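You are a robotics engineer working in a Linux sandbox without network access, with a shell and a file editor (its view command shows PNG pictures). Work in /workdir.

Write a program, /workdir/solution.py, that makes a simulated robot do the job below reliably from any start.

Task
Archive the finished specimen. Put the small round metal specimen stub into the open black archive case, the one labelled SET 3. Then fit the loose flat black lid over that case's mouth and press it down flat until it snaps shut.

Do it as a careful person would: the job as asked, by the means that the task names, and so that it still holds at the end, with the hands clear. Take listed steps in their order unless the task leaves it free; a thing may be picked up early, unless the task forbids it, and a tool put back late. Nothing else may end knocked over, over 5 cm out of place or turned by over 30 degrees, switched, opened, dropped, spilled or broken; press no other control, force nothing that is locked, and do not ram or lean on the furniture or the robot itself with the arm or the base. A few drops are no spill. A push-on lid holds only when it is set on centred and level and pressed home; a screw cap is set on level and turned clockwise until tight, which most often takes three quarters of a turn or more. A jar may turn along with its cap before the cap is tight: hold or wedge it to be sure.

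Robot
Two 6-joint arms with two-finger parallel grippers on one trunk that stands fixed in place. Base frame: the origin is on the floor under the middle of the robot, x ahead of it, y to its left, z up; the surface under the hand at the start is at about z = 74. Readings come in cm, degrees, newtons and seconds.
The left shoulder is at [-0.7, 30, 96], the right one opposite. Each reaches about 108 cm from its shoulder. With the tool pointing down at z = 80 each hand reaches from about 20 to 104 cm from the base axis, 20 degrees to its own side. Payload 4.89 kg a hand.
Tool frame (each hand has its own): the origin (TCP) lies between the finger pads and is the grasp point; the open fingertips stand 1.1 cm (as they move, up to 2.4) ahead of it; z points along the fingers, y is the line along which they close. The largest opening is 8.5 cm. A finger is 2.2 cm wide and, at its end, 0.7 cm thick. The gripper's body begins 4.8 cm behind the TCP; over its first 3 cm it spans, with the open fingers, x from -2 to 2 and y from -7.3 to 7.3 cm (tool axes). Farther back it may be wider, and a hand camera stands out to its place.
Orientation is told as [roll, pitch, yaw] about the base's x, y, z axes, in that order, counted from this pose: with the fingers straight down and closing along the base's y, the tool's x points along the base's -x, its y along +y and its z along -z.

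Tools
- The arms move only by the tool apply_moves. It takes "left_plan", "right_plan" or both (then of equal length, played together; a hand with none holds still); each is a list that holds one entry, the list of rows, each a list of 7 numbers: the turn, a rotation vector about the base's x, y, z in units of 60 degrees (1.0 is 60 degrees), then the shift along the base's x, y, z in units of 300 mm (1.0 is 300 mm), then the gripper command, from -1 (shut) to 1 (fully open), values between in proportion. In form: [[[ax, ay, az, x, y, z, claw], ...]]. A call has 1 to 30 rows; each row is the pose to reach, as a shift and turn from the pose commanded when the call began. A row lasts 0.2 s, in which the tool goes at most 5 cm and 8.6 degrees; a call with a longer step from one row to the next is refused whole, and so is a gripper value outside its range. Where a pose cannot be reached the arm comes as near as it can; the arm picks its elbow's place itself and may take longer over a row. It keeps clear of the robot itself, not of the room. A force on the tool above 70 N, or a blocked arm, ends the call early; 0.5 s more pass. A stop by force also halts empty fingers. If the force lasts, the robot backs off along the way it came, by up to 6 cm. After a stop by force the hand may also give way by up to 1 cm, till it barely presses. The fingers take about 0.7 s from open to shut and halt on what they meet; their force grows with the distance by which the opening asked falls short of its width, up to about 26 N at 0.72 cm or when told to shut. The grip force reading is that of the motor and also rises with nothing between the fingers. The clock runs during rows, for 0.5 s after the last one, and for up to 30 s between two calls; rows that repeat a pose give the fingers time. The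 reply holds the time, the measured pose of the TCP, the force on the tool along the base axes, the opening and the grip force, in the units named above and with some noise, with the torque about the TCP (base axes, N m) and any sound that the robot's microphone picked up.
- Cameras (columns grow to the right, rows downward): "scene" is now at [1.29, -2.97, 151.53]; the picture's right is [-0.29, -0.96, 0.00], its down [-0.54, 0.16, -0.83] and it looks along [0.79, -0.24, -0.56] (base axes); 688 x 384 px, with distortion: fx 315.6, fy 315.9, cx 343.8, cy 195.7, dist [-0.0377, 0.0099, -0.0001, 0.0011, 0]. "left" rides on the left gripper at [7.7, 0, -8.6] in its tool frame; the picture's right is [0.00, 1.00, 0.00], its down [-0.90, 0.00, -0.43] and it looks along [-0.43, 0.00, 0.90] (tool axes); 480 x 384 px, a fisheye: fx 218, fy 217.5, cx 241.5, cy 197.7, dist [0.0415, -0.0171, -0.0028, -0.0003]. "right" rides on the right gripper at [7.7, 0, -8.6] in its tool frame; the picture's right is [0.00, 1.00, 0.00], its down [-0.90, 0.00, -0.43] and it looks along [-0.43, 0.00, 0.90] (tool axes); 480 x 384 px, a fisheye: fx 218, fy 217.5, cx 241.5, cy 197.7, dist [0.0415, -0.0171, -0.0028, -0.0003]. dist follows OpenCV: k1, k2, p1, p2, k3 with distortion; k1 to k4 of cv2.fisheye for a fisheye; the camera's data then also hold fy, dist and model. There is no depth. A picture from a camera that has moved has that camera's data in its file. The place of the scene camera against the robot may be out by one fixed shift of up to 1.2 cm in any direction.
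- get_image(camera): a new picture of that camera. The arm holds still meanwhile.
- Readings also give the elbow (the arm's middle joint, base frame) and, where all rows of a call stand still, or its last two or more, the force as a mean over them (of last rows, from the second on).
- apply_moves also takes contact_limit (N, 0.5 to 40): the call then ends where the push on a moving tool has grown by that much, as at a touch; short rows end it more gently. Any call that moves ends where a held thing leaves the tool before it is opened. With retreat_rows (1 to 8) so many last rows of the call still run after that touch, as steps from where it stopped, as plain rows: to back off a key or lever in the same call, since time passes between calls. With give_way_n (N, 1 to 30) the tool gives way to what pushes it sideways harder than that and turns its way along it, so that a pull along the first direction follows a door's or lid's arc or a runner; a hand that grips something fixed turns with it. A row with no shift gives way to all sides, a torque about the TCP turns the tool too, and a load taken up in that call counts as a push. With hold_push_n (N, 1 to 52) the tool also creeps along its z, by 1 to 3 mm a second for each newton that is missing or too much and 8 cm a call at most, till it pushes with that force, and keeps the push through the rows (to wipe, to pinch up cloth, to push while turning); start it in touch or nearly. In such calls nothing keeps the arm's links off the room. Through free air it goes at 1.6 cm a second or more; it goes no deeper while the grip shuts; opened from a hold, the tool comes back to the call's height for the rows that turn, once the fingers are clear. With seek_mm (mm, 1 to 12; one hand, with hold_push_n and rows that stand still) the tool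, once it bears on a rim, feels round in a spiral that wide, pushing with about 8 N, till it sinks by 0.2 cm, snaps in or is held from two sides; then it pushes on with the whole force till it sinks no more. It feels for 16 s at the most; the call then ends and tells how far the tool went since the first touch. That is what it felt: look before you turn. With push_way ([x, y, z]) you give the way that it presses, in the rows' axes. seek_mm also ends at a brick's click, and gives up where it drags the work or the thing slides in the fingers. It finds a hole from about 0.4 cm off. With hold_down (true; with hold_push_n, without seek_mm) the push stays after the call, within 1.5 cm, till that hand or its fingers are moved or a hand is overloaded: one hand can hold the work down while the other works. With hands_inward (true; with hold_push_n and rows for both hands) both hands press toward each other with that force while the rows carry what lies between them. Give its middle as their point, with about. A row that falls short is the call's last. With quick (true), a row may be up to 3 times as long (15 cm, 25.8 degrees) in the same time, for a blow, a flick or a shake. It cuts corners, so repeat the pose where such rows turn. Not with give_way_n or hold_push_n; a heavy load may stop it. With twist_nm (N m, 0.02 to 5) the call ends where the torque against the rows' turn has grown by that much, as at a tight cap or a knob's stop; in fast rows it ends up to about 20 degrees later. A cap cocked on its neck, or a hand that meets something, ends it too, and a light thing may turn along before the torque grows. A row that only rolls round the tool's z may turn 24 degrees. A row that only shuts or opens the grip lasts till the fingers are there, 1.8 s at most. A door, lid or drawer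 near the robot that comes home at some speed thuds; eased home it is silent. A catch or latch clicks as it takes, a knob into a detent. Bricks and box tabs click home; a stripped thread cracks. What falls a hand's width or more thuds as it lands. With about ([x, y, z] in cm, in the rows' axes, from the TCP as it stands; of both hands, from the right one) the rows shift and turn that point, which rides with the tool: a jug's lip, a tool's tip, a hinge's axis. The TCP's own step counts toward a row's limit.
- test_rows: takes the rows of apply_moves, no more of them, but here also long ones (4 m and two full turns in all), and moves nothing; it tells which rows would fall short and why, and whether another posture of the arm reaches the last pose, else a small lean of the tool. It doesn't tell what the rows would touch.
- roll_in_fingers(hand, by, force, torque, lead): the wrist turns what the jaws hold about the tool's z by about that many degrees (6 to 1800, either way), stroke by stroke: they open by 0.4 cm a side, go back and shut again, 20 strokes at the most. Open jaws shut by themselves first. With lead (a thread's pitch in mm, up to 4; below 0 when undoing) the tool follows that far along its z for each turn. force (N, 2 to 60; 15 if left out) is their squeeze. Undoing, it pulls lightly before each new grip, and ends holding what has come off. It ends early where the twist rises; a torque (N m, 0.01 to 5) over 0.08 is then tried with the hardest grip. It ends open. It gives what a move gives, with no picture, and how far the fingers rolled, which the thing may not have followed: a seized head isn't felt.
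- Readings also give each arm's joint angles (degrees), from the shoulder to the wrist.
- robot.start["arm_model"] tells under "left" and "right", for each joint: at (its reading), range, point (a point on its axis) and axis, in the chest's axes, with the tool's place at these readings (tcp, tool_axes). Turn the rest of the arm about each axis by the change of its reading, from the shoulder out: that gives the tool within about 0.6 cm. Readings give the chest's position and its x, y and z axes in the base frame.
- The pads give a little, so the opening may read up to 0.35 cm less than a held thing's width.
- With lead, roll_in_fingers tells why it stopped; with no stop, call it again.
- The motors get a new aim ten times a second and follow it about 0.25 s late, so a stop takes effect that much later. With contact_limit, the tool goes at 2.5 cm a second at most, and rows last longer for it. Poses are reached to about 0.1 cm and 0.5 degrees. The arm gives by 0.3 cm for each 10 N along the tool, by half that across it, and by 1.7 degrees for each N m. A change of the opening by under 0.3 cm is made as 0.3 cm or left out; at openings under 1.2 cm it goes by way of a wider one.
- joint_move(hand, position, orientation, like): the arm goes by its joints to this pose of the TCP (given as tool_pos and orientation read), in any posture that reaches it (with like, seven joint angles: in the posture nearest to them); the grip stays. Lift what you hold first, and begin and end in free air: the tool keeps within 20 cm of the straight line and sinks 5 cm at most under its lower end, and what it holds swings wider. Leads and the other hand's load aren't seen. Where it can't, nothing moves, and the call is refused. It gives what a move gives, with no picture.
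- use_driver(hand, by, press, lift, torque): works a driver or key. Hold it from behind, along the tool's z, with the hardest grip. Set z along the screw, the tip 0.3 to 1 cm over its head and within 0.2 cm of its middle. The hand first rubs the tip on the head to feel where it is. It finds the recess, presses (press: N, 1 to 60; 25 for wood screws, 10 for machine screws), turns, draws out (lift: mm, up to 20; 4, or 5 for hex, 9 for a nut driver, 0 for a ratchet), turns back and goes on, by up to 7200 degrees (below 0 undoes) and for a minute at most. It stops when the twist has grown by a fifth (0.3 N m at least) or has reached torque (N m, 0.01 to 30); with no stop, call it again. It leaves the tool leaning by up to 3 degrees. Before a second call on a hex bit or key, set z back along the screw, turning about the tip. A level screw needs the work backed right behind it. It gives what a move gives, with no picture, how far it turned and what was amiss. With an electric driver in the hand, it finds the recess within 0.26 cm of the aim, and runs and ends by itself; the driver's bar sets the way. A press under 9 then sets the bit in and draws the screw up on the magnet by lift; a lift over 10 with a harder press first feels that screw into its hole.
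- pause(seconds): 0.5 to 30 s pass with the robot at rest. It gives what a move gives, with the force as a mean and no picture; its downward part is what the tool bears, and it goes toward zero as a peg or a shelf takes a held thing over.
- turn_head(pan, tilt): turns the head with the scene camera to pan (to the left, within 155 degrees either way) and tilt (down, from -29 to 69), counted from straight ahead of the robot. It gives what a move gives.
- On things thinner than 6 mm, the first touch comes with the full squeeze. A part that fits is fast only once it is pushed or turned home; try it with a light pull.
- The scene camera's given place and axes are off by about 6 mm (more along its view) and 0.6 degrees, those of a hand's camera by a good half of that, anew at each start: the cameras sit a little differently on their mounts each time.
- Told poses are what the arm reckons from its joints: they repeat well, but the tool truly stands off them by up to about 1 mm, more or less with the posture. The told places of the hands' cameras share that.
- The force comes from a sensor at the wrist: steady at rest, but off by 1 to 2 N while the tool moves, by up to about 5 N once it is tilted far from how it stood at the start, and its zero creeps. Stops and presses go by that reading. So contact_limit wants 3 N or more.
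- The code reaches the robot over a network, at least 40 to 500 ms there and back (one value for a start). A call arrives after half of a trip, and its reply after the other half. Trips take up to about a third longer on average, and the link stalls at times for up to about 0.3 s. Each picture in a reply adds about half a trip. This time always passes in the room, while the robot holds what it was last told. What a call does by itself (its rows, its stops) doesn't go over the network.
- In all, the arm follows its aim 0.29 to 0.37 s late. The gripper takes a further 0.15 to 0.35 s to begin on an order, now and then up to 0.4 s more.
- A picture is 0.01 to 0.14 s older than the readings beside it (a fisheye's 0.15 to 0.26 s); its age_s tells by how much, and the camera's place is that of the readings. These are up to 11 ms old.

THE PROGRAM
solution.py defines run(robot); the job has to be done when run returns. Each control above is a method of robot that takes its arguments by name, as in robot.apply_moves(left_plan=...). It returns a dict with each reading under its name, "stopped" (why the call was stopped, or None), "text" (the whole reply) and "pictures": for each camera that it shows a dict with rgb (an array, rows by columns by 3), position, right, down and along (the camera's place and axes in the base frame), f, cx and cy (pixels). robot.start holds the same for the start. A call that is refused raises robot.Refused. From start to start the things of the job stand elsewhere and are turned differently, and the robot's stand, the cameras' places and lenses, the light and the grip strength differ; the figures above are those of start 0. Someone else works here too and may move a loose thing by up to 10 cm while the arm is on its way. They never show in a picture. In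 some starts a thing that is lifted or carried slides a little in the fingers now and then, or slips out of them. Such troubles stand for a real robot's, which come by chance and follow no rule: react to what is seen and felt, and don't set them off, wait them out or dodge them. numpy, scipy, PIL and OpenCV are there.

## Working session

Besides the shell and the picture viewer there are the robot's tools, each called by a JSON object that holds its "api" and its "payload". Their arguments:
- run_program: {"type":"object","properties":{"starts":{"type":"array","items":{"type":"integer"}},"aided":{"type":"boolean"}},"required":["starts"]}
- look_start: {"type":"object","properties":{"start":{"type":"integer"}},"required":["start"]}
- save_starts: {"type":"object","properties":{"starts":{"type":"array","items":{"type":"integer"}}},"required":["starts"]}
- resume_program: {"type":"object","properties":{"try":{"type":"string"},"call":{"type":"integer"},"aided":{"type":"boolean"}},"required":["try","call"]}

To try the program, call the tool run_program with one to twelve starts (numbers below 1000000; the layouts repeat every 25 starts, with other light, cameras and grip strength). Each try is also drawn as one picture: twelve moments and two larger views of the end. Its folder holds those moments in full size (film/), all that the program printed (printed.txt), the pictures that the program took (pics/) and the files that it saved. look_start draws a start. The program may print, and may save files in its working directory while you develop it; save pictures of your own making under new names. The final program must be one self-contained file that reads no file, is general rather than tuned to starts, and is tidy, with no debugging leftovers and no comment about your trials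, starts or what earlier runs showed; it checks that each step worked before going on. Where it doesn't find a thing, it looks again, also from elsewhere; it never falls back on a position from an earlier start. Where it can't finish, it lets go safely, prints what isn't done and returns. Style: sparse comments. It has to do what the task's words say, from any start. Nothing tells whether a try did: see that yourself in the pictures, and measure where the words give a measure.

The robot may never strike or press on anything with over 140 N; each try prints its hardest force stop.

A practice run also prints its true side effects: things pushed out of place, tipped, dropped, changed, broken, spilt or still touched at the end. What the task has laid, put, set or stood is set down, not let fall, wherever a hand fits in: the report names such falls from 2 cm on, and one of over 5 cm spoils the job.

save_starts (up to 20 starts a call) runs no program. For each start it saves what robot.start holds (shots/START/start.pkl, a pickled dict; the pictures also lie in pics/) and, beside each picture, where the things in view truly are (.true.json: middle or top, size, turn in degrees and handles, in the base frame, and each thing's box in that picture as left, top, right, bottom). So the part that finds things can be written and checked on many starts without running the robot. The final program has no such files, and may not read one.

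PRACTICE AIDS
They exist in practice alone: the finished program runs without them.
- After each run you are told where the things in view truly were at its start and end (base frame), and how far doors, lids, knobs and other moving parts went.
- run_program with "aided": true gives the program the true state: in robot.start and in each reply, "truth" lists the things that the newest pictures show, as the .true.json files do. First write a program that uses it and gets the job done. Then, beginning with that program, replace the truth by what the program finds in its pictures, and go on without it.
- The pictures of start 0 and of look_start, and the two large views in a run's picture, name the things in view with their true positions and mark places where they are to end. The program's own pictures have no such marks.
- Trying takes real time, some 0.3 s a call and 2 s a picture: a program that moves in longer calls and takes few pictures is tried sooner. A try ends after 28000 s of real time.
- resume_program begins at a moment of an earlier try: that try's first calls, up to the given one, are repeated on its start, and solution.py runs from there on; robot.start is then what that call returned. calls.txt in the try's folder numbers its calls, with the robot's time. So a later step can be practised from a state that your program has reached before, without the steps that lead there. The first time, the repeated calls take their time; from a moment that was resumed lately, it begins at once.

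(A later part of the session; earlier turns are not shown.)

{"api": "resume_program", "payload": {"try": "040_start115", "call": 66, "aided": true}}

```text
start 115: the program ran to its end; ended at 176 s after 3 calls; force stops 0; side effects: none; picture: runs/044_start115/film.png
truly, at the start (base frame, cm): specimen stub middle [81.9, 33.1, 74.9], turned -144.0 degrees; slide archive case middle [51.1, -32.5, 83.2], turned 100.0 degrees; sputter coater lid middle [62.8, -64.5, 115.4], turned to -0.0 degrees (shut 0.0, open 88.0); slide archive case lid middle [75.0, -19.2, 92.7], turned -90.0 degrees; sputter coater power switch middle [44.3, -55.0, 88.5], turned to -0.0 degrees (shut 0.0, open 36.0); slide archive case lid middle [75.0, -11.0, 92.7], turned -90.0 degrees; slide archive case middle [75.0, -19.2, 83.2], turned -90.0 degrees; sputter coater timer knob middle [44.7, -67.0, 88.0], turned to 0.0 degrees (shut 0.0, open 180.0)
truly, at the end (base frame, cm): slide archive case middle [51.1, -32.5, 83.2], turned 100.0 degrees; ring binder middle [69.0, -0.5, 88.5], turned -90.0 degrees; printed sheet middle [59.0, 27.0, 74.0], its own corners [[49.8, 12.0, 74.1], [71.3, 14.3, 74.0], [68.3, 42.0, 74.0], [46.8, 39.7, 74.0]], 100% lying open; slide archive case lid middle [75.0, -19.2, 92.7], turned -90.0 degrees; sputter coater lid middle [62.8, -64.5, 115.4], turned to -0.0 degrees (shut 0.0, open 88.0); slide archive case lid middle [75.0, -11.0, 92.7], turned -90.0 degrees; sputter coater power switch middle [44.3, -55.0, 88.5], turned to -0.0 degrees (shut 0.0, open 36.0); slide archive case middle [75.0, -19.2, 83.2], turned -90.0 degrees; slide archive case lid middle [54.0, -15.0, 77.8], turned -90.0 degrees; slide archive case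 middle [75.0, -11.0, 83.2], turned -90.0 degrees; filament box middle [54.0, -15.0, 75.7], turned 0.0 degrees
truly, parts that move: sputter coater lid turns from 0 (shut) to 88 (open) degrees: -0 at the start, -0 to -0 on the way, -0 at the end; sputter coater power switch turns from 0 (shut) to 36 (open) degrees: -0 at the start, -0 to -0 on the way, -0 at the end; sputter coater timer knob turns from 0 (shut) to 180 (open) degrees: 0 at the start, 0 to 0 on the way, 0 at the end; sputter coater pump button slides from 0 (shut) to 3 (open) mm: -0 at the start, -0 to -0 on the way, -0 at the end; sputter coater coat button slides from 0 (shut) to 3 (open) mm: -0 at the start, -0 to -0 on the way, -0 at the end; plastic tower top drawer slides from 0 (shut) to 260 (open) mm: 0 at the start, 0 to 0 on the way, 0 at the end
[{'name': 'specimen stub', 'centre': [69.3, 6.5, 72.4], 'size': [2.5, 2.5, 1.8], 'yaw': 131.0, 'tilt': 148, 'foot_top_z': [70.7, 74.0]}]
[{'name': 'specimen stub', 'centre': [69.6, 6.7, 72.6], 'size': [2.5, 2.5, 1.8], 'yaw': 131.0, 'tilt': 150, 'foot_top_z': [71.0, 74.2]}]
[]
```

```bash
cd /workdir; python3 - <<'EOF'
import sys; sys.path.insert(0,'/workdir/dev')
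import pickle,numpy as np
r=pickle.load(open('/workdir/runs/040_start115/rec.pkl','rb'))
print(np.round(np.array(r[53][1]['right_plan'][0])[:,3:6]*30,1).tolist()); print(r[53][2]['text'][-330:])
EOF
cat > solution.py <<'EOF'
def run(robot):
    def show(r):
        print(r.get("time_s"), [(x["centre"], x["tilt"], x["yaw"]) for x in r.get("truth", []) if "stub" in x["name"]])
    show(robot.start)
    for i in range(26):
        for cam in ("right", "left", "scene"):
            r = robot.get_image(camera=cam)
            if any("stub" in x["name"] for x in r["truth"]):
                break
        show(r)
        if i > 5:
            show(robot.pause(seconds=1.5)) if False else robot.pause(seconds=1.5)
EOF
```

```text
[[0.0, -0.6, 0.1], [0.0, -2.2, 0.5], [0.1, -4.8, 1.1], [0.2, -7.9, 1.9], [0.2, -11.2, 2.7], [0.3, -14.3, 3.4], [0.3, -16.8, 4.0], [0.4, -18.5, 4.4], [0.4, -19.1, 4.5]]
ht_elbow: [21.0, -34.11, 135.01]
right joints allow a turn about the tool's z of: [150.0, -200.0]
chest position: [0.01, 0.01, 96.01]
chest axes: [[1.0, 0.0, 0.0], [0.0, 1.0, 0.0], [0.0, 0.0, 1.0]]
head pan, tilt: [-9.1, 49.5]
stopped in row 9 (right hand): the held thing left the tool; the commanded pose is now the measured one
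```

{"api": "resume_program", "payload": {"try": "040_start115", "call": 53, "aided": true}}

```text
start 115: the program ran to its end; ended at 196 s after 46 calls; force stops 0; side effects: none; picture: runs/045_start115/film.png
truly, at the start (base frame, cm): specimen stub middle [81.9, 33.1, 74.9], turned -144.0 degrees; slide archive case middle [51.1, -32.5, 83.2], turned 100.0 degrees; sputter coater lid middle [62.8, -64.5, 115.4], turned to -0.0 degrees (shut 0.0, open 88.0); slide archive case lid middle [75.0, -19.2, 92.7], turned -90.0 degrees; sputter coater power switch middle [44.3, -55.0, 88.5], turned to -0.0 degrees (shut 0.0, open 36.0); slide archive case lid middle [75.0, -11.0, 92.7], turned -90.0 degrees; slide archive case middle [75.0, -19.2, 83.2], turned -90.0 degrees; sputter coater timer knob middle [44.7, -67.0, 88.0], turned to 0.0 degrees (shut 0.0, open 180.0)
truly, at the end (base frame, cm): slide archive case middle [51.1, -32.5, 83.2], turned 100.0 degrees; slide archive case lid middle [54.0, -15.0, 77.8], turned -90.0 degrees; filament box middle [54.0, -15.0, 75.7], turned 0.0 degrees; ring binder middle [69.0, -0.5, 88.5], turned -90.0 degrees; slide archive case middle [75.0, -11.0, 83.2], turned -90.0 degrees; slide archive case middle [75.0, -19.2, 83.2], turned -90.0 degrees; slide archive case lid middle [75.0, -11.0, 92.7], turned -90.0 degrees; slide archive case lid middle [75.0, -19.2, 92.7], turned -90.0 degrees; printed sheet middle [59.0, 27.0, 74.0], its own corners [[49.8, 12.0, 74.1], [71.3, 14.3, 74.0], [68.3, 42.0, 74.0], [46.8, 39.7, 74.0]], 100% lying open; long carton middle [58.5, 16.0, 50.5], turned -90.0 degrees; plastic tower top drawer middle [65.7, 16.0, 49.6], slid to 0.0 (shut 0.0,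 open 26.0)
truly, parts that move: sputter coater lid turns from 0 (shut) to 88 (open) degrees: -0 at the start, -0 to -0 on the way, -0 at the end; sputter coater power switch turns from 0 (shut) to 36 (open) degrees: -0 at the start, -0 to -0 on the way, -0 at the end; sputter coater timer knob turns from 0 (shut) to 180 (open) degrees: 0 at the start, 0 to 0 on the way, 0 at the end; sputter coater pump button slides from 0 (shut) to 3 (open) mm: -0 at the start, -0 to -0 on the way, -0 at the end; sputter coater coat button slides from 0 (shut) to 3 (open) mm: -0 at the start, -0 to -0 on the way, -0 at the end; plastic tower top drawer slides from 0 (shut) to 260 (open) mm: 0 at the start, 0 to 0 on the way, 0 at the end
137.1 []
None [([53.3, -3.2, 74.6], 180, 134.0)]
None [([53.3, -3.2, 74.4], 180, 134.0)]
None [([53.2, -3.1, 73.1], 179, 134.0)]
None [([53.3, -3.1, 73.1], 179, 134.0)]
None [([53.3, -3.0, 73.1], 179, 134.0)]
None [([53.3, -2.9, 73.1], 179, 134.0)]
None [([53.4, -2.7, 73.1], 179, 134.0)]
None [([53.7, -2.2, 72.5], 179, 135.0)]
None [([54.0, -1.6, 73.1], 179, 136.0)]
None [([54.2, -1.0, 73.1], 179, 137.0)]
None [([54.4, -0.4, 72.6], 179, 138.0)]
None [([54.4, -0.2, 73.1], 179, 139.0)]
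None [([54.5, 0.4, 73.1], 179, 140.0)]
None [([54.6, 0.8, 73.1], 179, 141.0)]
None [([54.2, 1.1, 72.4], 148, 138.0)]
None [([56.3, 2.4, 72.4], 148, 138.0)]
None [([58.3, 3.6, 72.4], 148, 137.0)]
None [([60.6, 4.8, 72.4], 148, 136.0)]
None [([62.6, 5.9, 72.3], 148, 136.0)]
None [([64.7, 7.0, 72.3], 148, 135.0)]
None [([66.8, 8.1, 72.3], 148, 135.0)]
None [([69.0, 9.2, 72.3], 148, 134.0)]
None [([70.9, 10.2, 72.4], 148, 133.0)]
None [([73.0, 11.3, 72.4], 148, 133.0)]
None [([75.2, 12.2, 72.3], 148, 132.0)]
None [([77.4, 13.2, 72.4], 148, 132.0)]
```

```bash
cd /workdir/dev; python3 - <<'EOF'
import glob,re
import numpy as np
for d in sorted(glob.glob('/workdir/runs/0[2-4]*_start*')):
    try: L=open(d+'/log.txt').read().split('\n')
    except Exception: continue
    z0=None; out=[]
    for l in L:
        m=re.match(r'\s+#(\d+) t([\d.]+) (\w*) ([lr]) \[(.*?)\] \[(.*?)\] w([\d.]+) g([\d.-]+)',l)
        if l.startswith('seat'): out.append('lid%.2f'%float(l[l.index('[')+1:].split()[2]))
        if not m or m[3]: continue
        z=eval(m[5])[2]; w=float(m[7]); g=float(m[8])
        if 'left the tool' in l: out.append(f'LOST{m[4]}(p{eval(m[6])[1]:.0f})'); z0=None
        elif g>15 and 1.5<w<3.3:
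            if z0 is None: z0=z
            if 'force on the tool changed' in l and m[4]=='l': out.append('stub%.2f'%(z-z0))
        else: z0=None
    if any('LOST' in o or abs(float(re.sub('[a-z]','',o)))>0.25 for o in out): print(d.split('/')[-1],*out)
EOF
grep -n "thud" ../runs/040_start107/log.txt ../runs/040_start114/log.txt | cut -c1-140; grep -n "^insertion" ../runs/040_start107/log.txt ../runs/040_start114/log.txt
cat > ../solution.py <<'EOF'
def run(robot):
    for i in range(3):
        for cam in ("right", "left", "scene"):
            r = robot.get_image(camera=cam)
            print([(x["centre"], x["tilt"]) for x in r["truth"] if "stub" in x["name"]], end=" ")
        robot.pause(seconds=3)
EOF
```

```text
022_start10 stub0.00 LOSTr(p-4)
022_start13 stub-1.98 LOSTr(p-4) LOSTr(p0) lid-0.08
022_start2 stub0.03 LOSTr(p-0) LOSTr(p-0) lid-0.06
022_start6 stub0.02 lid0.58
024_start10 LOSTl(p-20) LOSTr(p-16) stub0.18 LOSTr(p-0) LOSTr(p0)
024_start5 stub0.21 lid-0.06 lid-0.01 LOSTr(p-32)
027_start10 stub0.00 LOSTl(p0)
028_start10 stub0.01 lid0.87
028_start13 stub-0.03 lid1.10
028_start2 stub-1.53 lid0.01
028_start5 stub-0.01 LOSTr(p-7) lid1.32
029_start10 LOSTr(p0)
029_start13 stub0.22 LOSTr(p-20) LOSTr(p0) lid0.06 lid0.16
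029_start2 stub0.00 LOSTr(p-20) lid-0.02 lid0.15
029_start5 stub-0.01 LOSTr(p-20) LOSTr(p-8)
031_start10 lid0.51 lid0.16
031_start22 LOSTr(p-30) lid0.25 lid0.13
031_start4 stub-0.04 lid0.45 lid0.13
031_start5 LOSTr(p-30)
034_start5 stub0.25 LOSTr(p-20)
036_start10 LOSTl(p0) LOSTl(p-0) LOSTl(p-0) LOSTl(p-21)
036_start13 LOSTl(p-20) LOSTl(p0) LOSTl(p-20) LOSTl(p0) LOSTl(p-20) LOSTl(p-0) LOSTl(p-20)
036_start2 stub0.03 stub-0.02 LOSTl(p0) LOSTl(p-20) LOSTl(p0) LOSTl(p-20) LOSTl(p0) LOSTl(p-20)
036_start5 stub0.35 LOSTl(p-20)
038_start100 stub-1.47 LOSTr(p-20) lid0.74 lid0.15
038_start104 stub-0.04 LOSTr(p0) lid0.69 lid0.16
040_start107 LOSTl(p-20) LOSTr(p-30) lid0.01 lid0.16
040_start110 stub0.01 lid1.08 LOSTr(p-4)
040_start115 LOSTl(p-20) LOSTr(p-38) LOSTr(p-20)
043_start110 lid0.13 lid-0.10 LOSTr(p-8)
../runs/040_start107/log.txt:53:insertion [ 67.17 -27.05  85.     0.     0.    60.98]
../runs/040_start107/log.txt:73:insertion [ 67.17 -27.05  85.     0.     0.    60.98]
../runs/040_start114/log.txt:51:insertion [ 79.09 -27.3   85.29  -4.     0.    82.84]
```

```bash
cd /workdir/dev; for s in 107 114; do grep -n "w3.6\|w3.5" ../runs/040_start$s/log.txt | head -1 | cut -c1-120;  grep "^into" -B1 ../runs/040_start$s/log.txt | grep image | tr -d '\n'; echo; done
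```

```text
83:   #64 t158.4  r [67.18, -27.06, 85.04] [0.1, 0.1, 61.0] w3.59 g0.1 F[-0.8, 1.2, -0.4]   
   #10 image right   #68 image right   #70 image right   #72 image right   #95 image right
61:   #49 t118.0  r [79.1, -27.31, 85.26] [-3.9, -0.2, 82.8] w3.6 g0.1 F[0.2, 0.0, 0.6]   
   #10 image right   #53 image right   #55 image right   #57 image right   #81 image right
```

{"api": "resume_program", "payload": {"try": "040_start107", "call": 72, "aided": true}}

```text
start 107: the program ran to its end; ended at 188 s after 12 calls; force stops 0; side effects: none; picture: runs/046_start107/film.png
truly, at the start (base frame, cm): specimen stub middle [87.8, 14.5, 74.9], turned 127.0 degrees; slide archive case middle [67.2, -27.0, 83.2], turned -119.0 degrees; sputter coater lid middle [67.8, -59.5, 115.4], turned to -0.0 degrees (shut 0.0, open 88.0); sputter coater power switch middle [49.3, -50.0, 88.5], turned to -0.0 degrees (shut 0.0, open 36.0); sputter coater timer knob middle [49.7, -62.0, 88.0], turned to 0.0 degrees (shut 0.0, open 180.0); sputter coater pump button middle [41.8, -53.0, 80.7], slid to -0.0 (shut 0.0, open 0.3)
truly, at the end (base frame, cm): specimen stub middle [68.3, -25.9, 75.8], turned -65.0 degrees; slide archive case middle [67.2, -27.1, 83.2], turned -119.0 degrees; slide archive case lid middle [80.0, -14.2, 92.7], turned -90.0 degrees; slide archive case middle [80.0, -14.2, 83.2], turned -90.0 degrees; slide archive case lid middle [80.0, -6.0, 92.7], turned -90.0 degrees; slide archive case middle [80.0, -6.0, 83.2], turned -90.0 degrees; slide archive case lid middle [59.0, -10.0, 77.8], turned -90.0 degrees; sputter coater power switch middle [49.3, -50.0, 88.5], turned to -0.0 degrees (shut 0.0, open 36.0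); filament box middle [59.0, -10.0, 75.7], turned 0.0 degrees; sputter coater lid middle [67.8, -59.5, 115.4], turned to -0.0 degrees (shut 0.0, open 88.0); ring binder middle [74.0, 4.5, 88.5], turned -90.0 degrees; sputter coater timer knob middle [49.7, -62.0, 88.0], turned to 0.0 degrees (shut 0.0, open 180.0); printed sheet middle [64.0, 32.0, 74.0], its own corners [[54.7, 17.0, 74.1], [76.2, 19.3, 74.0], [73.3, 47.0, 74.0], [51.8, 44.7, 74.0]], 100% lying open; sputter coater pump button middle [41.8, -53.0, 80.7], slid to -0.0 (shut 0.0, open 0.3)
truly, parts that move: sputter coater lid turns from 0 (shut) to 88 (open) degrees: -0 at the start, -0 to -0 on the way, -0 at the end; sputter coater power switch turns from 0 (shut) to 36 (open) degrees: -0 at the start, -0 to -0 on the way, -0 at the end; sputter coater timer knob turns from 0 (shut) to 180 (open) degrees: 0 at the start, 0 to 0 on the way, 0 at the end; sputter coater pump button slides from 0 (shut) to 3 (open) mm: -0 at the start, -0 to -0 on the way, -0 at the end; sputter coater coat button slides from 0 (shut) to 3 (open) mm: -0 at the start, -0 to -0 on the way, -0 at the end; plastic tower top drawer slides from 0 (shut) to 260 (open) mm: 0 at the start, 0 to 0 on the way, 0 at the end
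[([68.3, -25.9, 75.8], 60)] [([68.3, -25.9, 75.8], 60)] [([68.3, -25.9, 75.8], 60)] [([68.3, -25.9, 75.8], 60)] [([68.3, -25.9, 75.8], 60)] [([68.3, -25.9, 75.8], 60)] [([68.3, -25.9, 75.8], 60)] [([68.3, -25.9, 75.8], 60)] [([68.3, -25.9, 75.8], 60)]
```

{"api": "resume_program", "payload": {"try": "040_start114", "call": 57, "aided": true}}

```text
start 114: the program ran to its end; ended at 146 s after 12 calls; force stops 0; side effects: none; picture: runs/047_start114/film.png
truly, at the start (base frame, cm): specimen stub middle [82.8, 33.1, 74.9], turned -179.0 degrees; slide archive case middle [78.8, -27.2, 83.2], turned -97.0 degrees; ring binder middle [79.0, 4.5, 88.5], turned -90.0 degrees; sputter coater lid middle [72.8, -59.5, 115.4], turned to -0.0 degrees (shut 0.0, open 88.0); sputter coater power switch middle [54.3, -50.0, 88.5], turned to -0.0 degrees (shut 0.0, open 36.0)
truly, at the end (base frame, cm): specimen stub middle [75.9, -24.9, 75.5], turned 79.0 degrees; slide archive case middle [78.8, -27.3, 83.2], turned -97.0 degrees; slide archive case lid middle [85.0, -14.2, 92.7], turned -90.0 degrees; slide archive case lid middle [85.0, -6.0, 92.7], turned -90.0 degrees; slide archive case middle [85.0, -14.2, 83.2], turned -90.0 degrees; slide archive case middle [85.0, -6.0, 83.2], turned -90.0 degrees; ring binder middle [79.0, 4.5, 88.5], turned -90.0 degrees; slide archive case lid middle [64.0, -10.0, 77.8], turned -90.0 degrees; filament box middle [64.0, -10.0, 75.7], turned 0.0 degrees; printed sheet middle [69.0, 32.0, 74.0], its own corners [[59.7, 17.0, 74.1], [81.2, 19.2, 74.0], [78.3, 47.0, 74.0], [56.8, 44.7, 74.0]], 100% lying open
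truly, parts that move: sputter coater lid turns from 0 (shut) to 88 (open) degrees: -0 at the start, -0 to -0 on the way, -0 at the end; sputter coater power switch turns from 0 (shut) to 36 (open) degrees: -0 at the start, -0 to -0 on the way, -0 at the end; sputter coater timer knob turns from 0 (shut) to 180 (open) degrees: 0 at the start, 0 to 0 on the way, 0 at the end; plastic tower top drawer slides from 0 (shut) to 260 (open) mm: 0 at the start, 0 to 0 on the way, 0 at the end; sputter coater pump button slides from 0 (shut) to 3 (open) mm: -0 at the start, -0 to -0 on the way, -0 at the end; sputter coater coat button slides from 0 (shut) to 3 (open) mm: -0 at the start, -0 to -0 on the way, -0 at the end
[([75.9, -24.9, 75.5], 92)] [([75.9, -24.9, 75.5], 92)] [([75.9, -24.9, 75.5], 92)] [([75.9, -24.9, 75.5], 92)] [([75.9, -24.9, 75.5], 92)] [([75.9, -24.9, 75.5], 92)] [([75.9, -24.9, 75.5], 92)] [([75.9, -24.9, 75.5], 92)] [([75.9, -24.9, 75.5], 92)]
```

```bash
cd /workdir/dev; ls; cat mk.sh; wc -l p1_vision.py p2_model.py p3_job.py spy.py; cat p3_job.py
```

```text
a.txt
b.txt
b1.py
b2.py
b3.py
bench1.pkl
cam.py
cands.pkl
close.pkl
e1.py
e10.py
e11.py
e12.py
e2.py
e20.py
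e21.py
e22.py
e23.py
e24.py
e25.py
e26.py
e27.py
e28.py
e29.py
e3.py
e30.py
e31.py
e32.py
e4.py
e5.py
e6.py
e7.py
e8.py
e9.py
ed.py
h.py
lay.py
layouts.pkl
lg.sh
lib0.py
mk.sh
mke.py
mkx.sh
p1_024.txt
p1_029.txt
p1_031.txt
p1_old.txt
p1_vision.py
p2_031.txt
p2_model.py
p2_old.txt
p3_024.txt
p3_029.txt
p3_031.txt
p3_job.py
p3_old.txt
room.py
room2.py
room3.py
room4.py
room5.py
show.py
sm.py
spy.py
stubdet.py
t1.py
t10.py
t11.py
t12.py
t13.py
t14.py
t15.py
t16.py
t17.py
t18.py
t2.py
t20.py
t21.py
t22.py
t23.py
t24.py
t25.py
t26.py
t27.py
t28.py
t29.py
t3.py
t30.py
t31.py
t32.py
t33.py
t34.py
t35.py
t36.py
t37.py
t38.py
t39.py
t4.py
t40.py
t41.py
t42.py
t43.py
t44.py
t45.py
t46.py
t47.py
t48.py
t49.py
t5.py
t6.py
t7.py
t8.py
t9.py
x1.py
x2.py
x3.py
x4.py
x5.py
x6.py
x7.py
x8.py
x9.py
cd /workdir/dev; cat p1_vision.py p2_model.py p3_job.py spy.py > ../solution.py; python3 -m py_compile ../solution.py
  452 p1_vision.py
  134 p2_model.py
  777 p3_job.py
   28 spy.py
 1391 total


# Hand, opening, clearance wanted, and whether awkward grasps are allowed.
STUB_TRIES = (("right", 5.2, 1.5, False), ("left", 5.2, 0.8, False), ("right", 5.2, 0.6, False),
              ("left", 4.4, 0.5, True), ("right", 4.4, 0.5, True), ("left", 3.6, 0.2, True), ("right", 3.6, 0.2, True))
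# Leans, rolls and offsets across the pads.
PLAIN_GRASPS = ([0, -10, 10, -20, 20, -30, -38], [0], [0])
CRAMPED_GRASPS = ([0, -10, 10, -20, 20, -30, 30, -38, 40, -45, 50, 60], [0, -10, 10], [0, -0.6, 0.6])
DRAG_WAYS = (("left", (0, 9, 0)), ("right", (-7, 0, 0)))
STUB_SPHERES = [(-0.6, 0, 2.0, 0.8), (0.6, 0, 2.0, 0.8)]
STUB_LEAN = {"left": 0, "right": -20}
STUB_LEVEL = TABLE + STUB_HEIGHT / 2
DEEP_BITES, SHALLOW_BITE, ASIDE = (2.8, 2.0, 1.2), 0.48, 2.4
# Shutting pads centre what they hold and square it up.
SQUARED_UP = (1, 0, 1, 0, 1, 0)
GRIP_WIDTHS = {"stub": (1.5, 3.3), "lid": (6.75, 7.5)}
# Closing only as far as the full squeeze needs keeps the fingers from flinging a lid that slips.
SQUEEZE = {"stub": 0.0, "lid": WIDTH - 0.95}
SIDE_VIEWS = ((2, 13, 5), (2, -13, 5), (2, 15, 9), (-2, 12, 5), (-2, -16, 12), (2, 18, 13), (-8, 16, 10))
OVERVIEWS = (((12, 22), (22, 7)), ((8, 34), (6, 12)), ((30, 14), (20, 2)))
PARKING = {"left": (12, 76, 114), "right": (12, 6, 116)}
# The stretch of the bench where each hand keeps clear of the other, parked one.
STRETCH = {"left": (24, BENCH_SPAN), "right": (-5, 56)}
OTHER = {"left": "right", "right": "left"}
VIEWPOINTS = (("left", 26, 58, 113), ("left", 10, 56, 104), ("left", 22, 84, 110),
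              ("right", 5, 40, 104), ("right", 12, 22, 110), ("right", 14, 4, 112), ("right", 30, 8, 112))


class Mishap(Exception):
    """A step failed; the caller may look again and retry."""


class Arms:
    """Moves the hands round the known obstacles and takes their pictures."""

    def __init__(self, robot):
        self.robot, self.state = robot, robot.start
        self.opening = {hand: OPEN for hand in SIDE}
        self.load = {hand: None for hand in SIDE}
        self.mount = {hand: np.zeros(6) for hand in SIDE}
        self.bench = self.case = self.lid = self.held = self.perch = None
        self.snapped = False

    def pose(self, hand):
        return np.array([*self.state[hand + "_tool_pos"], *self.state[hand + "_orientation"]])

    def width(self, hand):
        return self.state[hand + "_width"]

    def look(self, camera):
        picture = self.robot.get_image(camera=camera)["pictures"][camera]
        if camera == "scene":
            return View(picture)
        view = View(picture, self.pose(camera), self.width(camera))
        view.correct(self.mount[camera])
        return view

    def boxes(self, *without, above=TABLE):
        boxes = {name: (self.bench, *box) for name, box in FIXTURES.items()}
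        if self.case is not None:
            boxes["case"] = slab(spot_of(self.case), TABLE, RIM + LID_THICK)
        if self.lid is not None:
            boxes["lid"] = slab(spot_of(self.lid), self.lid[2] - LID_THICK, self.lid[2])
        return [box for name, box in boxes.items() if name not in without and box[2][2] > above + 0.3]

    def shape(self, hand):
        spheres = hand_spheres(self.width(hand))
        if self.load[hand] == "stub":
            return np.vstack([spheres, STUB_SPHERES])
        if self.load[hand] == "lid":
            edges = place(self.held, lattice(np.linspace(-8.1, 8.1, 7), [-3.2, 3.2], [-0.3])) @ FINGERS_DOWN
            return np.vstack([spheres, np.column_stack([edges, np.full(len(edges), 0.5)])])
        return spheres

    def choose(self, hand, poses, costs=0.0, shape=None, need=0.8, above=TABLE):
        """The pose with the best balance of clearance and cost, or None if none is clear."""
        gaps = clearance(hand, np.array(poses), self.shape(hand) if shape is None else shape, self.boxes(above=above))
        return pick(poses, gaps, costs, need)

    def play(self, hand, poses, **options):
        start = self.pose(hand)
        turns = Rotation.from_matrix(attitude(poses) @ attitude(start).T).as_rotvec(degrees=True)
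        claw = np.full(len(poses), 2 * self.opening[hand] / OPEN - 1)
        rows = np.column_stack([turns / 60, (poses[:, :3] - start[:3]) / 30, claw])
        reply = self.state = self.robot.apply_moves(**{hand + "_plan": [rows.tolist()]}, **options)
        self.snapped |= "snap" in str(reply.get("heard"))
        load = self.load[hand]
        if load and reply["stopped"]:
            self.state = self.robot.pause(seconds=1.0)
        if load and not GRIP_WIDTHS[load][0] < self.width(hand) < GRIP_WIDTHS[load][1]:
            self.load[hand] = None
            self.dropped(load, start, self.pose(hand))
            raise Mishap(f"the {load} slipped out of the {hand} hand")
        if "leant on" in reply["text"]:
            raise Mishap(f"the {hand} arm touched something")
        return reply

    def dropped(self, thing, before, after):
        """Told when a load has left the hand somewhere between these two poses."""

    def move(self, hand, *corners):
        """Go through the corner poses in straight lines, easing off at each."""
        for way in (corners, corners[-1:]):
            start = self.pose(hand)
            rows = np.concatenate([eased(a, b) for a, b in zip((start, *way), way)])
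            for poses in np.array_split(rows, (len(rows) + 29) // 30):
                start = self.pose(hand)
                if self.play(hand, poses)["stopped"] or np.linalg.norm(self.state[hand + "_contact_force"]) > 10:
                    self.perch = self.perch or (hand, start)
                    raise Mishap(f"the {hand} arm met something on its way")
            if stride(self.pose(hand), corners[-1]) < 0.6:
                return
        raise Mishap(f"the {hand} arm did not get where it was sent")

    def plan(self, hand, goal):
        return route(hand, self.pose(hand), goal, self.shape(hand), self.boxes(), self.bench, bool(self.load[hand]))

    def first_in_reach(self, hand, stages, shape, boxes, costs, need):
        """The best first-stage pose that is clear at every stage and has a way to its last one, or None."""
        gaps = np.full(len(costs), np.inf)
        for poses in stages:
            clear = gaps > need
            if clear.any():
                gaps[clear] = np.minimum(gaps[clear], clearance(hand, poses[clear], shape, boxes))
        order = np.argsort(costs - np.minimum(gaps, 3.0))
        return next((stages[0][i] for i in order[gaps[order] > need][:5] if self.plan(hand, stages[-1][i]) is not None), None)

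    def travel(self, hand, goal):
        if goal is None or self.choose(hand, [goal], need=0.0) is None:
            raise Mishap(f"no clear pose for the {hand} hand")
        self.perch, way = None, self.plan(hand, goal)
        if way is None:
            raise Mishap(f"no clear way for the {hand} hand")
        for corner in way:
            self.move(hand, corner)
        self.perch = hand, goal

    def back_off(self):
        """Return to where the last planned way ended, which is in free air."""
        perch, self.perch = self.perch, None
        if perch is not None and stride(self.pose(perch[0]), perch[1]) > 0.6:
            self.move(*perch)

    def settle(self, hand, goal, tolerance):
        for _ in range(4):
            self.move(hand, goal)
            if np.linalg.norm(self.pose(hand)[:2] - goal[:2]) < tolerance:
                break

    def feel(self, hand, goal, step=0.25):
        """Go slowly to the goal and tell whether a touch ended the move first."""
        start = self.pose(hand)
        poses = between(start, goal, min(30, int(stride(start, goal) / step) + 1))
        return bool(self.play(hand, poses, contact_limit=3.5)["stopped"])

    def stay(self, hand, rows, **options):
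        return self.play(hand, np.array([self.pose(hand)] * rows), **options)

    def fingers(self, hand, opening):
        if opening != self.opening[hand]:
            self.opening[hand], self.load[hand] = opening, None
            self.stay(hand, 2)

    def grasp(self, hand, thing):
        before = self.opening[hand]
        self.fingers(hand, SQUEEZE[thing])
        low, high = GRIP_WIDTHS[thing]
        if not low < self.width(hand) < high:
            self.fingers(hand, before)
            raise Mishap(f"the {hand} hand missed the {thing}")
        self.load[hand] = thing

    def hover(self, hand, point, yaw=None):
        """Bring the hand to a viewpoint, or as near to it as the arm and the room allow."""
        offsets = lattice([0, -4, -8, -14], [0, -4, 4], [0, 3, 7, 14])
        poses = [pose_at(point + offset, self.bench[2] if yaw is None else yaw) for offset in offsets]
        self.travel(hand, self.choose(hand, poses, 0.2 * np.abs(offsets).sum(1), None if self.load[hand] else hand_spheres(OPEN)))
        if not self.load[hand]:
            self.fingers(hand, OPEN)
        return self.look(hand)

    def park(self, hand):
        self.travel(hand, pose_at(at(self.bench, *PARKING[hand]), self.bench[2]))


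def grip_on_lid(x, lean, bite):
    """The hand's pose in the lid's frame, holding it at x with the fingertips this far below its top."""
    depth = bite - corner_drop(lean)
    return backed(pose_at((x - max(depth - 0.3, -0.6) * np.tan(np.radians(lean)), 0, -depth), 0, lean), tip_reach(WIDTH))


def grips_on_stub(stub, opening, options):
    """Poses round the stub for rows of (yaw, lean, roll, offset), with the fingertips just above what it lies on."""
    yaw, lean, roll, offset = options.T
    ahead = offset - np.clip(0.018 * lean, -0.7, 0.7)
    height = 0.12 + corner_drop(lean) + (opening / 2 + 0.7) * np.abs(np.sin(np.radians(roll)))
    tips = stub + np.column_stack([ahead * np.cos(np.radians(yaw)), ahead * np.sin(np.radians(yaw)), height - STUB_HEIGHT / 2])
    return backed(np.column_stack([tips, roll, lean, yaw]), tip_reach(2 * STUB_RADIUS))


def pick(options, gaps, costs, need):
    merit = np.where(gaps > need, np.minimum(gaps, 3.0) - costs, -np.inf)
    return options[merit.argmax()] if np.isfinite(merit.max()) else None


class Job(Arms):
    def __init__(self, robot):
        super().__init__(robot)
        self.stub = self.lost_at = self.lid_home = None
        self.letdowns = []
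        self.stored = self.raised = self.released = False

    def dropped(self, thing, before, after):
        poses = compose(np.array([before, after]), self.held)
        log("LOST", thing, local(self.bench, poses[1, :3]))
        if thing == "stub":
            self.lost_at = poses[1, :3]
            self.released = (np.abs(local(spot_of(self.case), poses[:, :3])[:, :2]) < [LENGTH / 2 - 1, WIDTH / 2 - 1]).all()
        elif same_place(poses[1], self.case, 4.0):
            self.lid = pose_at((*poses[1, :2], RIM + LID_THICK), poses[1, 5])

    def locate_bench(self):
        """Find the bench roughly with the head camera, turning the head if it does not show well."""
        for pan in (None, 0, -20, 20):
            if pan is not None:
                self.state = self.robot.turn_head(pan=pan, tilt=42)
            view = self.look("scene")
            bench, score = find_bench([view])
            log("rough", bench, score)
            if score > 0.44:
                self.bench = bench
                return view
        raise Mishap("the bench was not found")

    def survey(self):
        scene = self.locate_bench()
        for hand in SIDE:
            if self.pose(hand)[2] < 119:
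                self.move(hand, shifted(self.pose(hand), UP * (120 - self.pose(hand)[2])))
        left = self.hover("left", at(self.bench, *VIEWPOINTS[0][1:]))
        right = self.overview(OVERVIEWS[0])
        self.bench, score = find_bench([left] + right, self.bench)
        spot = find_case(right + [scene], self.bench)
        self.case = pose_at((*spot[:2], RIM), spot[2])
        log("bench", self.bench, score, "case", self.case)
        self.calibrate(right[1])
        for view in right:
            view.correct(self.mount["right"])
        self.bench, _ = find_bench(right, self.bench)
        self.lid = find_lid(right, self.bench)
        stub, score = self.spot_stub(left)
        self.stub = stub if score > 0.3 else None
        log("bench", self.bench, "lid", self.lid)

    def overview(self, points):
        return [self.hover("right", at(self.bench, x, y, 116)) for x, y in points]

    def look_into_case(self, first=10):
        """Measure the case from straight above its mouth."""
        for height in (first, 10, 14, 7):
            yaw = wrap(self.case[5], 180)
            view = self.hover("right", at((*self.case[:2], yaw), 3, 0, RIM + height), yaw)
            case = measure_case(view, self.bench, self.case)
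            log("into", case)
            if case is None:
                spot = find_case([view, self.hover("right", at(self.bench, 20, 10, 116))], self.bench)
                self.case = pose_at((*spot[:2], RIM), spot[2])
                continue
            steady, self.case = np.linalg.norm(case[:2] - self.case[:2]) < 1.5, case
            if steady:
                return view
        raise Mishap("the open case was not found")

    def calibrate(self, far):
        """Find the right camera's mounting error from views of the rim with the wrist turned."""
        views = [self.look_into_case()]
        for side in (-90, 90):
            poses = [pose_at(at((*self.case[:2], self.case[5] + side), 5, 0, RIM + z), wrap(self.case[5] + side)) for z in (9, 13, 18)]
            pose = self.choose("right", poses, np.arange(3) * 0.3, need=1.5)
            if pose is not None and abs(pose[5]) < 135:
                self.travel("right", pose)
                views.append(self.look("right"))
        yaw = wrap(self.case[5], 180)
        views.append(self.hover("right", at((*self.case[:2], yaw), 2, 12, RIM + 7), yaw))
        case, error = fit_face(views + [far], self.case, CASE_LEEWAY, True, calibrate=True)
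< truncated lines 415-599 >
...ed(goal, -2.4 * UP), 0.15):
            raise Mishap(f"the {self.load[hand]} did not touch down")
        self.fingers(hand, min(self.width(hand) + 2, OPEN))
        self.perch, left = None, compose(self.pose(hand), self.held)
        self.move(hand, backed(self.pose(hand), 6))
        return left

    def set_stub_down(self, hand):
        """Set the stub down in front of the binder, where both hands reach it."""
        options = lattice([8.0, 6.0], [45.0, 48.0], [0, -30, -60, -90, 30, 60, 90])
        places = [pose_at(at(self.bench, x, y, STUB_LEVEL), yaw) for x, y, yaw in options]
        costs = 0.003 * np.abs(options[:, 2] - self.pose(hand)[5]) + 0.1 * (options[:, 1] - options[:, 0])
        self.stub = np.array([*self.set_down(hand, places, costs)[:2], STUB_LEVEL])

    def insertion(self):
        """The deepest clear pose in the case, with the fingers closing along its length."""
        tilts = [0, -4, 4, -8, 8, -12, 12]
        options = lattice([-90, 90], tilts, tilts, [0, 1.5, 3, 4.5, 6], [0, -1, 1, -2.5, 2.5])
        poses = np.array([pose_at(at(spot_of(self.case), along, 0, RIM - 3 + rise + 0.07 * max(abs(pitch), abs(roll))),
                                  wrap(self.case[5] + side), pitch, roll) for side, pitch, roll, rise, along in options])
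        poses = backed(poses, -4.4)
        costs = 0.06 * np.abs(options[:, 1:3]).sum(1) + 0.35 * options[:, 3] + 0.2 * np.abs(options[:, 4]) + 0.001 * options[:, 0]
        shape, gaps = np.vstack([hand_spheres(3.6), STUB_SPHERES]), []
        for back in (0, 3, 6, 10):
            stage = backed(poses, back)
            fits = (clearance("right", stage, shape, walls(spot_of(self.case))) > 0.55) & (np.abs(poses[:, 5]) < 135)
            gaps.append(np.where(fits, clearance("right", stage, shape, self.boxes("case")), -9))
        goal = pick(poses, 2.5 * np.min(gaps, 0), costs, 0.0)
        if goal is None:
            raise Mishap("the hand cannot get into the case")
        return goal

    def case_is_steady(self):
        case = measure_case(self.look("right"), self.bench, self.case)
        log("case check", case)
        if case is None:
            return False
        steady = same_place(case, self.case, 0.4)
        if not steady:
            self.case = case
        return steady

    def level_way(self, top):
        """Corner poses that keep the stub level: those low to a free spot near the case, and those up and across."""
        # A level stub that slips out stays where it lands; a tilted one rolls away.
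        if self.pose("right")[2] > RIM:
            return [], []
        end, shape = compose(top, self.held)[:3], self.shape("right")
        points = place(self.bench, lattice(np.arange(6, 19, 2), np.arange(6, 33, 2), [TABLE + STAND_HEIGHT]))
        room = np.min([box_distance(points, box) for box in self.boxes()], 0)
        costs = 0.2 * np.linalg.norm(points[:, :2] - end[:2], axis=1) - np.interp(room, [0, 3.5, 5.5], [-5, 3.5, 5.5])
        options = [(cost + 0.015 * abs(yaw - top[5]), *point[:2], yaw) for point, cost in zip(points, costs)
                   for yaw in (top[5], top[5] / 2, 0, -top[5] / 2)]
        need = min(1.0, clearance("right", top, shape, self.boxes())[0] - 0.2)
        for _, x, y, yaw in sorted(options)[:200]:
            stops = [compose(pose_at(point, yaw), inverse(self.held)) for point in ((x, y, TABLE + 7), (x, y, end[2]), end)]
            poses = np.concatenate([stops[:1]] + [between(a, b, 20) for a, b in zip(stops, stops[1:] + [top])])
            if clearance("right", poses, shape, self.boxes()).min() > need:
                way = self.plan("right", stops[0])
                if way is not None and all(corner[2] < stops[0][2] + 1 for corner in way):
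                    return way, stops[1:]
        return [], []

    def insert_stub(self):
        goal = self.insertion()
        top = backed(goal, RIM + 7 - goal[2])
        log("insertion", goal)
        low, high = self.level_way(top)
        for corner in low:
            self.move("right", corner)
        self.raised = True
        if high:
            self.move("right", *high)
        self.travel("right", top)
        if not self.case_is_steady():
            self.look_into_case()
            raise Mishap("the case is not where it was seen")
        if self.feel("right", backed(goal, RIM + 1.5 - goal[2]), 0.5):
            raise Mishap("the hand met the rim")
        if mouth_shows(self.look("right"), self.case) < 0.7:
            raise Mishap("the hand is not in the case's mouth")
        self.feel("right", goal, 0.4)
        self.fingers("right", 3.6)
        self.released, self.lost_at = True, goal[:3]
        self.back_off()

    def store_stub(self):
        for _ in range(10):
            if self.load["left"]:
                self.set_stub_down("left")
            elif self.load["right"] == "lid":
                self.lid = self.set_down("right", [self.lid_home])
            elif self.load["right"]:
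                self.insert_stub()
            elif self.stub is not None:
                self.pick_stub()
            else:
                self.find_stub()
            if self.stored:
                return
        raise Mishap("the stub is not in the case yet")

    def seat(self):
        return pose_at((*self.case[:2], RIM + LID_THICK), wrap(self.case[5], 180))

    def search_lid(self):
        for points in OVERVIEWS:
            self.lid = find_lid(self.overview(points), self.bench)
            if self.lid is not None:
                return

    def view_lid(self, near, reach):
        """The lid's pose as seen from straight above where it is thought to lie, or None."""
        yaw = wrap(near[5], 180)
        view = self.hover("right", at((*near[:2], yaw), 1.5, 0, near[2] + 7), yaw)
        bare = near[2] > RIM and mouth_shows(view, self.case) > 0.75
        lid = None if bare else fit_lid([view], near, reach)
        log("lid", lid, None if lid is None else compose(inverse(self.seat()), lid), mouth_shows(view, self.case))
        return None if lid is None else pose_at(lid[:3], wrap(lid[5], 180))

    def measure_lid(self):
        self.lid = self.view_lid(self.lid, 3.0)
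        if self.lid is None:
            raise Mishap("the lid is not where it was seen")
        if self.lid_home is None:
            self.lid_home = self.lid

    def lid_grip(self, bites, targets):
        """The hand's pose in the lid's frame and the target to lay the lid at, chosen for room at both ends."""
        choices, gaps, costs = [], [], []
        for bite in bites:
            options = lattice(np.arange(0, -37, -4), [0, -1, -2, -3])
            grips = np.array([grip_on_lid(x, pitch, bite) for pitch, x in options])
            here = clearance("right", compose(self.lid, grips), hand_spheres(OPEN), self.boxes("lid", above=self.lid[2] - bite + 0.3))
            for rank, target in enumerate(targets):
                there = clearance("right", compose(target, grips), hand_spheres(WIDTH + 0.4), self.boxes("lid", "case", above=target[2] - bite + 0.3))
                choices += [(grip, target) for grip in grips]
                gaps += list(np.minimum(np.minimum(here + 0.2, there), 1.3))
                costs += list(options @ [-0.02, -0.25] - 0.8 * bite + 0.04 * rank)
        choice = pick(choices, np.array(gaps), np.array(costs), 0.4)
        log("grip", choice, max(gaps))
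        if choice is None:
            raise Mishap("the hand has no room to take the lid")
        return choice

    def take_lid(self, grip):
        grasp = compose(self.lid, grip)
        above = shifted(grasp, (2.3 - min(grip[2], 1.5)) * UP)
        self.travel("right", shifted(above, 1.5 * UP))
        self.settle("right", above, 0.15)
        lid, self.lid = self.lid, None
        if self.feel("right", grasp) and stride(self.pose("right"), grasp) > 0.4:
            raise Mishap("a finger met something beside the lid")
        self.grasp("right", "lid")
        self.held, self.perch = compose(inverse(self.pose("right")), lid) * SQUARED_UP, None

    def lid_poses(self, offsets):
        """Clear poses that hold the lid level and in line with the case, at these offsets from its seat."""
        for offset in offsets:
            pose = compose(compose(self.seat(), pose_at(offset)), inverse(self.held))
            if self.choose("right", [pose], need=0.5) is not None:
                yield pose

    def watch_case(self):
        """Look past the held lid; if the case has been moved, measure it anew from two viewpoints."""
        views = []
        for pose in self.lid_poses(SIDE_VIEWS):
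            self.travel("right", pose)
            view = self.look("right")
            view.held_lid = compose(view.tool, self.held)
            case = measure_case(view, self.bench, self.case)
            log("side", case)
            if case is None:
                continue
            if same_place(case, self.case, 0.5):
                both = fit_face(views + [view], case, CASE_LEEWAY, True)[0] if views else self.case
                self.case = case if both is None else both
                return
            self.case, views = case, [view]
        raise Mishap("the case was not seen beside the lid")

    def lay_lid(self, target, height):
        """Lower the lid onto the rim from this height and let go."""
        goal = compose(target, inverse(self.held))
        self.settle("right", shifted(goal, height * UP), 0.07)
        self.perch = "right", shifted(goal, (height + 2) * UP)
        if not self.feel("right", shifted(goal, -0.7 * UP), 0.1):
            raise Mishap("the lid did not meet the case")
        log("seat", self.pose("right") - goal)
        self.fingers("right", WIDTH + 0.4)
        self.lid = target
        self.back_off()

    def weigh(self):
        self.state = self.robot.pause(seconds=1.5)
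        return -self.state["right_contact_force"][2]

    def put_lid_back(self):
        """Return the lid to where it first lay, unless it proves to be fast on the case."""
        self.take_lid(self.lid_grip([SHALLOW_BITE], [self.lid_home])[0])
        start, tare = self.pose("right"), self.weigh()
        self.move("right", shifted(start, 0.8 * UP))
        log("weight", self.weigh() - tare)
        if self.weigh() - tare > 2.0 and start[2] > RIM:
            self.snapped = True
            return self.lay_lid(self.seat(), 0.8)
        self.move("right", shifted(start, 3 * UP))
        self.lid = self.set_down("right", [self.lid_home])

    def fetch_lid(self):
        """Carry the lid in a deep grip and lay it on the rim a little aside, with one finger in the mouth."""
        self.look_into_case()
        self.measure_lid()
        if self.lid[2] < self.lid_home[2] - 1:
            self.put_lid_back()
            self.measure_lid()
        bites = [bite for bite in (*DEEP_BITES, SHALLOW_BITE) if self.lid[2] - bite > TABLE + 0.1]
        grip, target = self.lid_grip(bites, [compose(self.seat(), pose_at((x, y, 0))) for x in (0, -2, -4) for y in (ASIDE, -ASIDE)])
        offset, rise = compose(inverse(self.seat()), target), target[2] + 5 - self.lid[2]
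        self.take_lid(grip)
        self.move("right", shifted(self.pose("right"), 3.5 * UP))
        self.travel("right", shifted(self.pose("right"), (rise - 3.5) * UP))
        self.watch_case()
        self.travel("right", next(self.lid_poses([offset[:3] + 4.5 * UP]), None))
        self.lay_lid(compose(self.seat(), offset), 3.0)

    def centre_lid(self):
        """Take the lid by the very fingertips and shift it onto its seat."""
        grip, seat = self.lid_grip([SHALLOW_BITE], [self.seat()])
        # An overhanging lid could tip out of so shallow a grip, but leaves room for a deeper one.
        overhang = abs(local(spot_of(seat), self.lid[:3])[1])
        self.take_lid(shifted(grip, -np.interp(overhang, [1.2, 1.6], [0, 0.42]) * UP))
        self.move("right", shifted(self.pose("right"), 0.7 * UP))
        self.lay_lid(seat, 0.7)

    def press_lid(self):
        """Press on the lid's middle with shut fingers, harder each time, until it snaps."""
        options = lattice([0, -1, -2, -3], [0, -3, -6, -9], [0, -3, -6])
        poses = [backed(compose(self.lid, pose_at((x, 0, 2), 0, pitch, roll)), tip_reach(0)) for x, pitch, roll in options]
        self.fingers("right", 0.0)
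        self.travel("right", self.choose("right", poses, np.abs(options) @ [0.5, 0.15, 0.25], above=self.lid[2]))
        if not self.feel("right", shifted(self.pose("right"), -2.6 * UP), 0.15):
            self.lid = None
            raise Mishap("the fingers did not meet the lid")
        for force in (20, 34, 50):
            if not self.snapped:
                self.stay("right", 6, hold_push_n=force, push_way=[0, 0, -1])
        self.stay("right", 6, hold_push_n=1.5, push_way=[0, 0, -1])
        self.back_off()

    def shut_case(self):
        if self.load["right"]:
            self.lid = self.set_down("right", [self.seat() if self.snapped else self.lid_home])
        if self.snapped:
            return
        if self.lid is None:
            self.lid = self.view_lid(self.seat(), 6.0)
        if self.lid is None:
            self.search_lid()
        if self.lid is None:
            raise Mishap("the lid was not found")
        if self.lid[2] < RIM:
            self.fetch_lid()
        self.measure_lid()
        for _ in range(2):
            if not same_place(self.lid, self.case, 0.3):
                self.centre_lid()
                self.measure_lid()
        if not same_place(self.lid, self.case, 0.5):
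            raise Mishap("the lid does not lie square on the case")
        self.press_lid()
        if not self.snapped:
            self.measure_lid()
            self.put_lid_back()
        if not self.snapped:
            raise Mishap("the lid did not snap")

    def withdraw(self):
        """Set down what is still held and take both hands out of the way."""
        for hand in SIDE:
            if self.load[hand] == "stub":
                self.set_stub_down(hand)
            elif self.load[hand] == "lid":
                self.set_down(hand, [self.lid_home])
            if self.bench is not None:
                self.park(hand)

    def attempt(self, step, tries):
        for _ in range(tries):
            try:
                self.back_off()
                step()
                return True
            except (Mishap, self.robot.Refused) as trouble:
                log("MISHAP", trouble)
                print(f"Trouble: {trouble}.")
        return False


def run(robot):
    job = Job(robot)
    if job.attempt(job.survey, 3) and job.attempt(job.store_stub, 16):
        job.attempt(job.shut_case, 8)
    if not job.attempt(job.withdraw, 3):
        print("Not done: the hands are not back out of the way.")
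    if not job.stored:
        print("Not done: the stub is not in the case.")
    print("Done: the stub is in the case and the lid has snapped shut." if job.snapped else "Not done: the lid is not fitted.")
```

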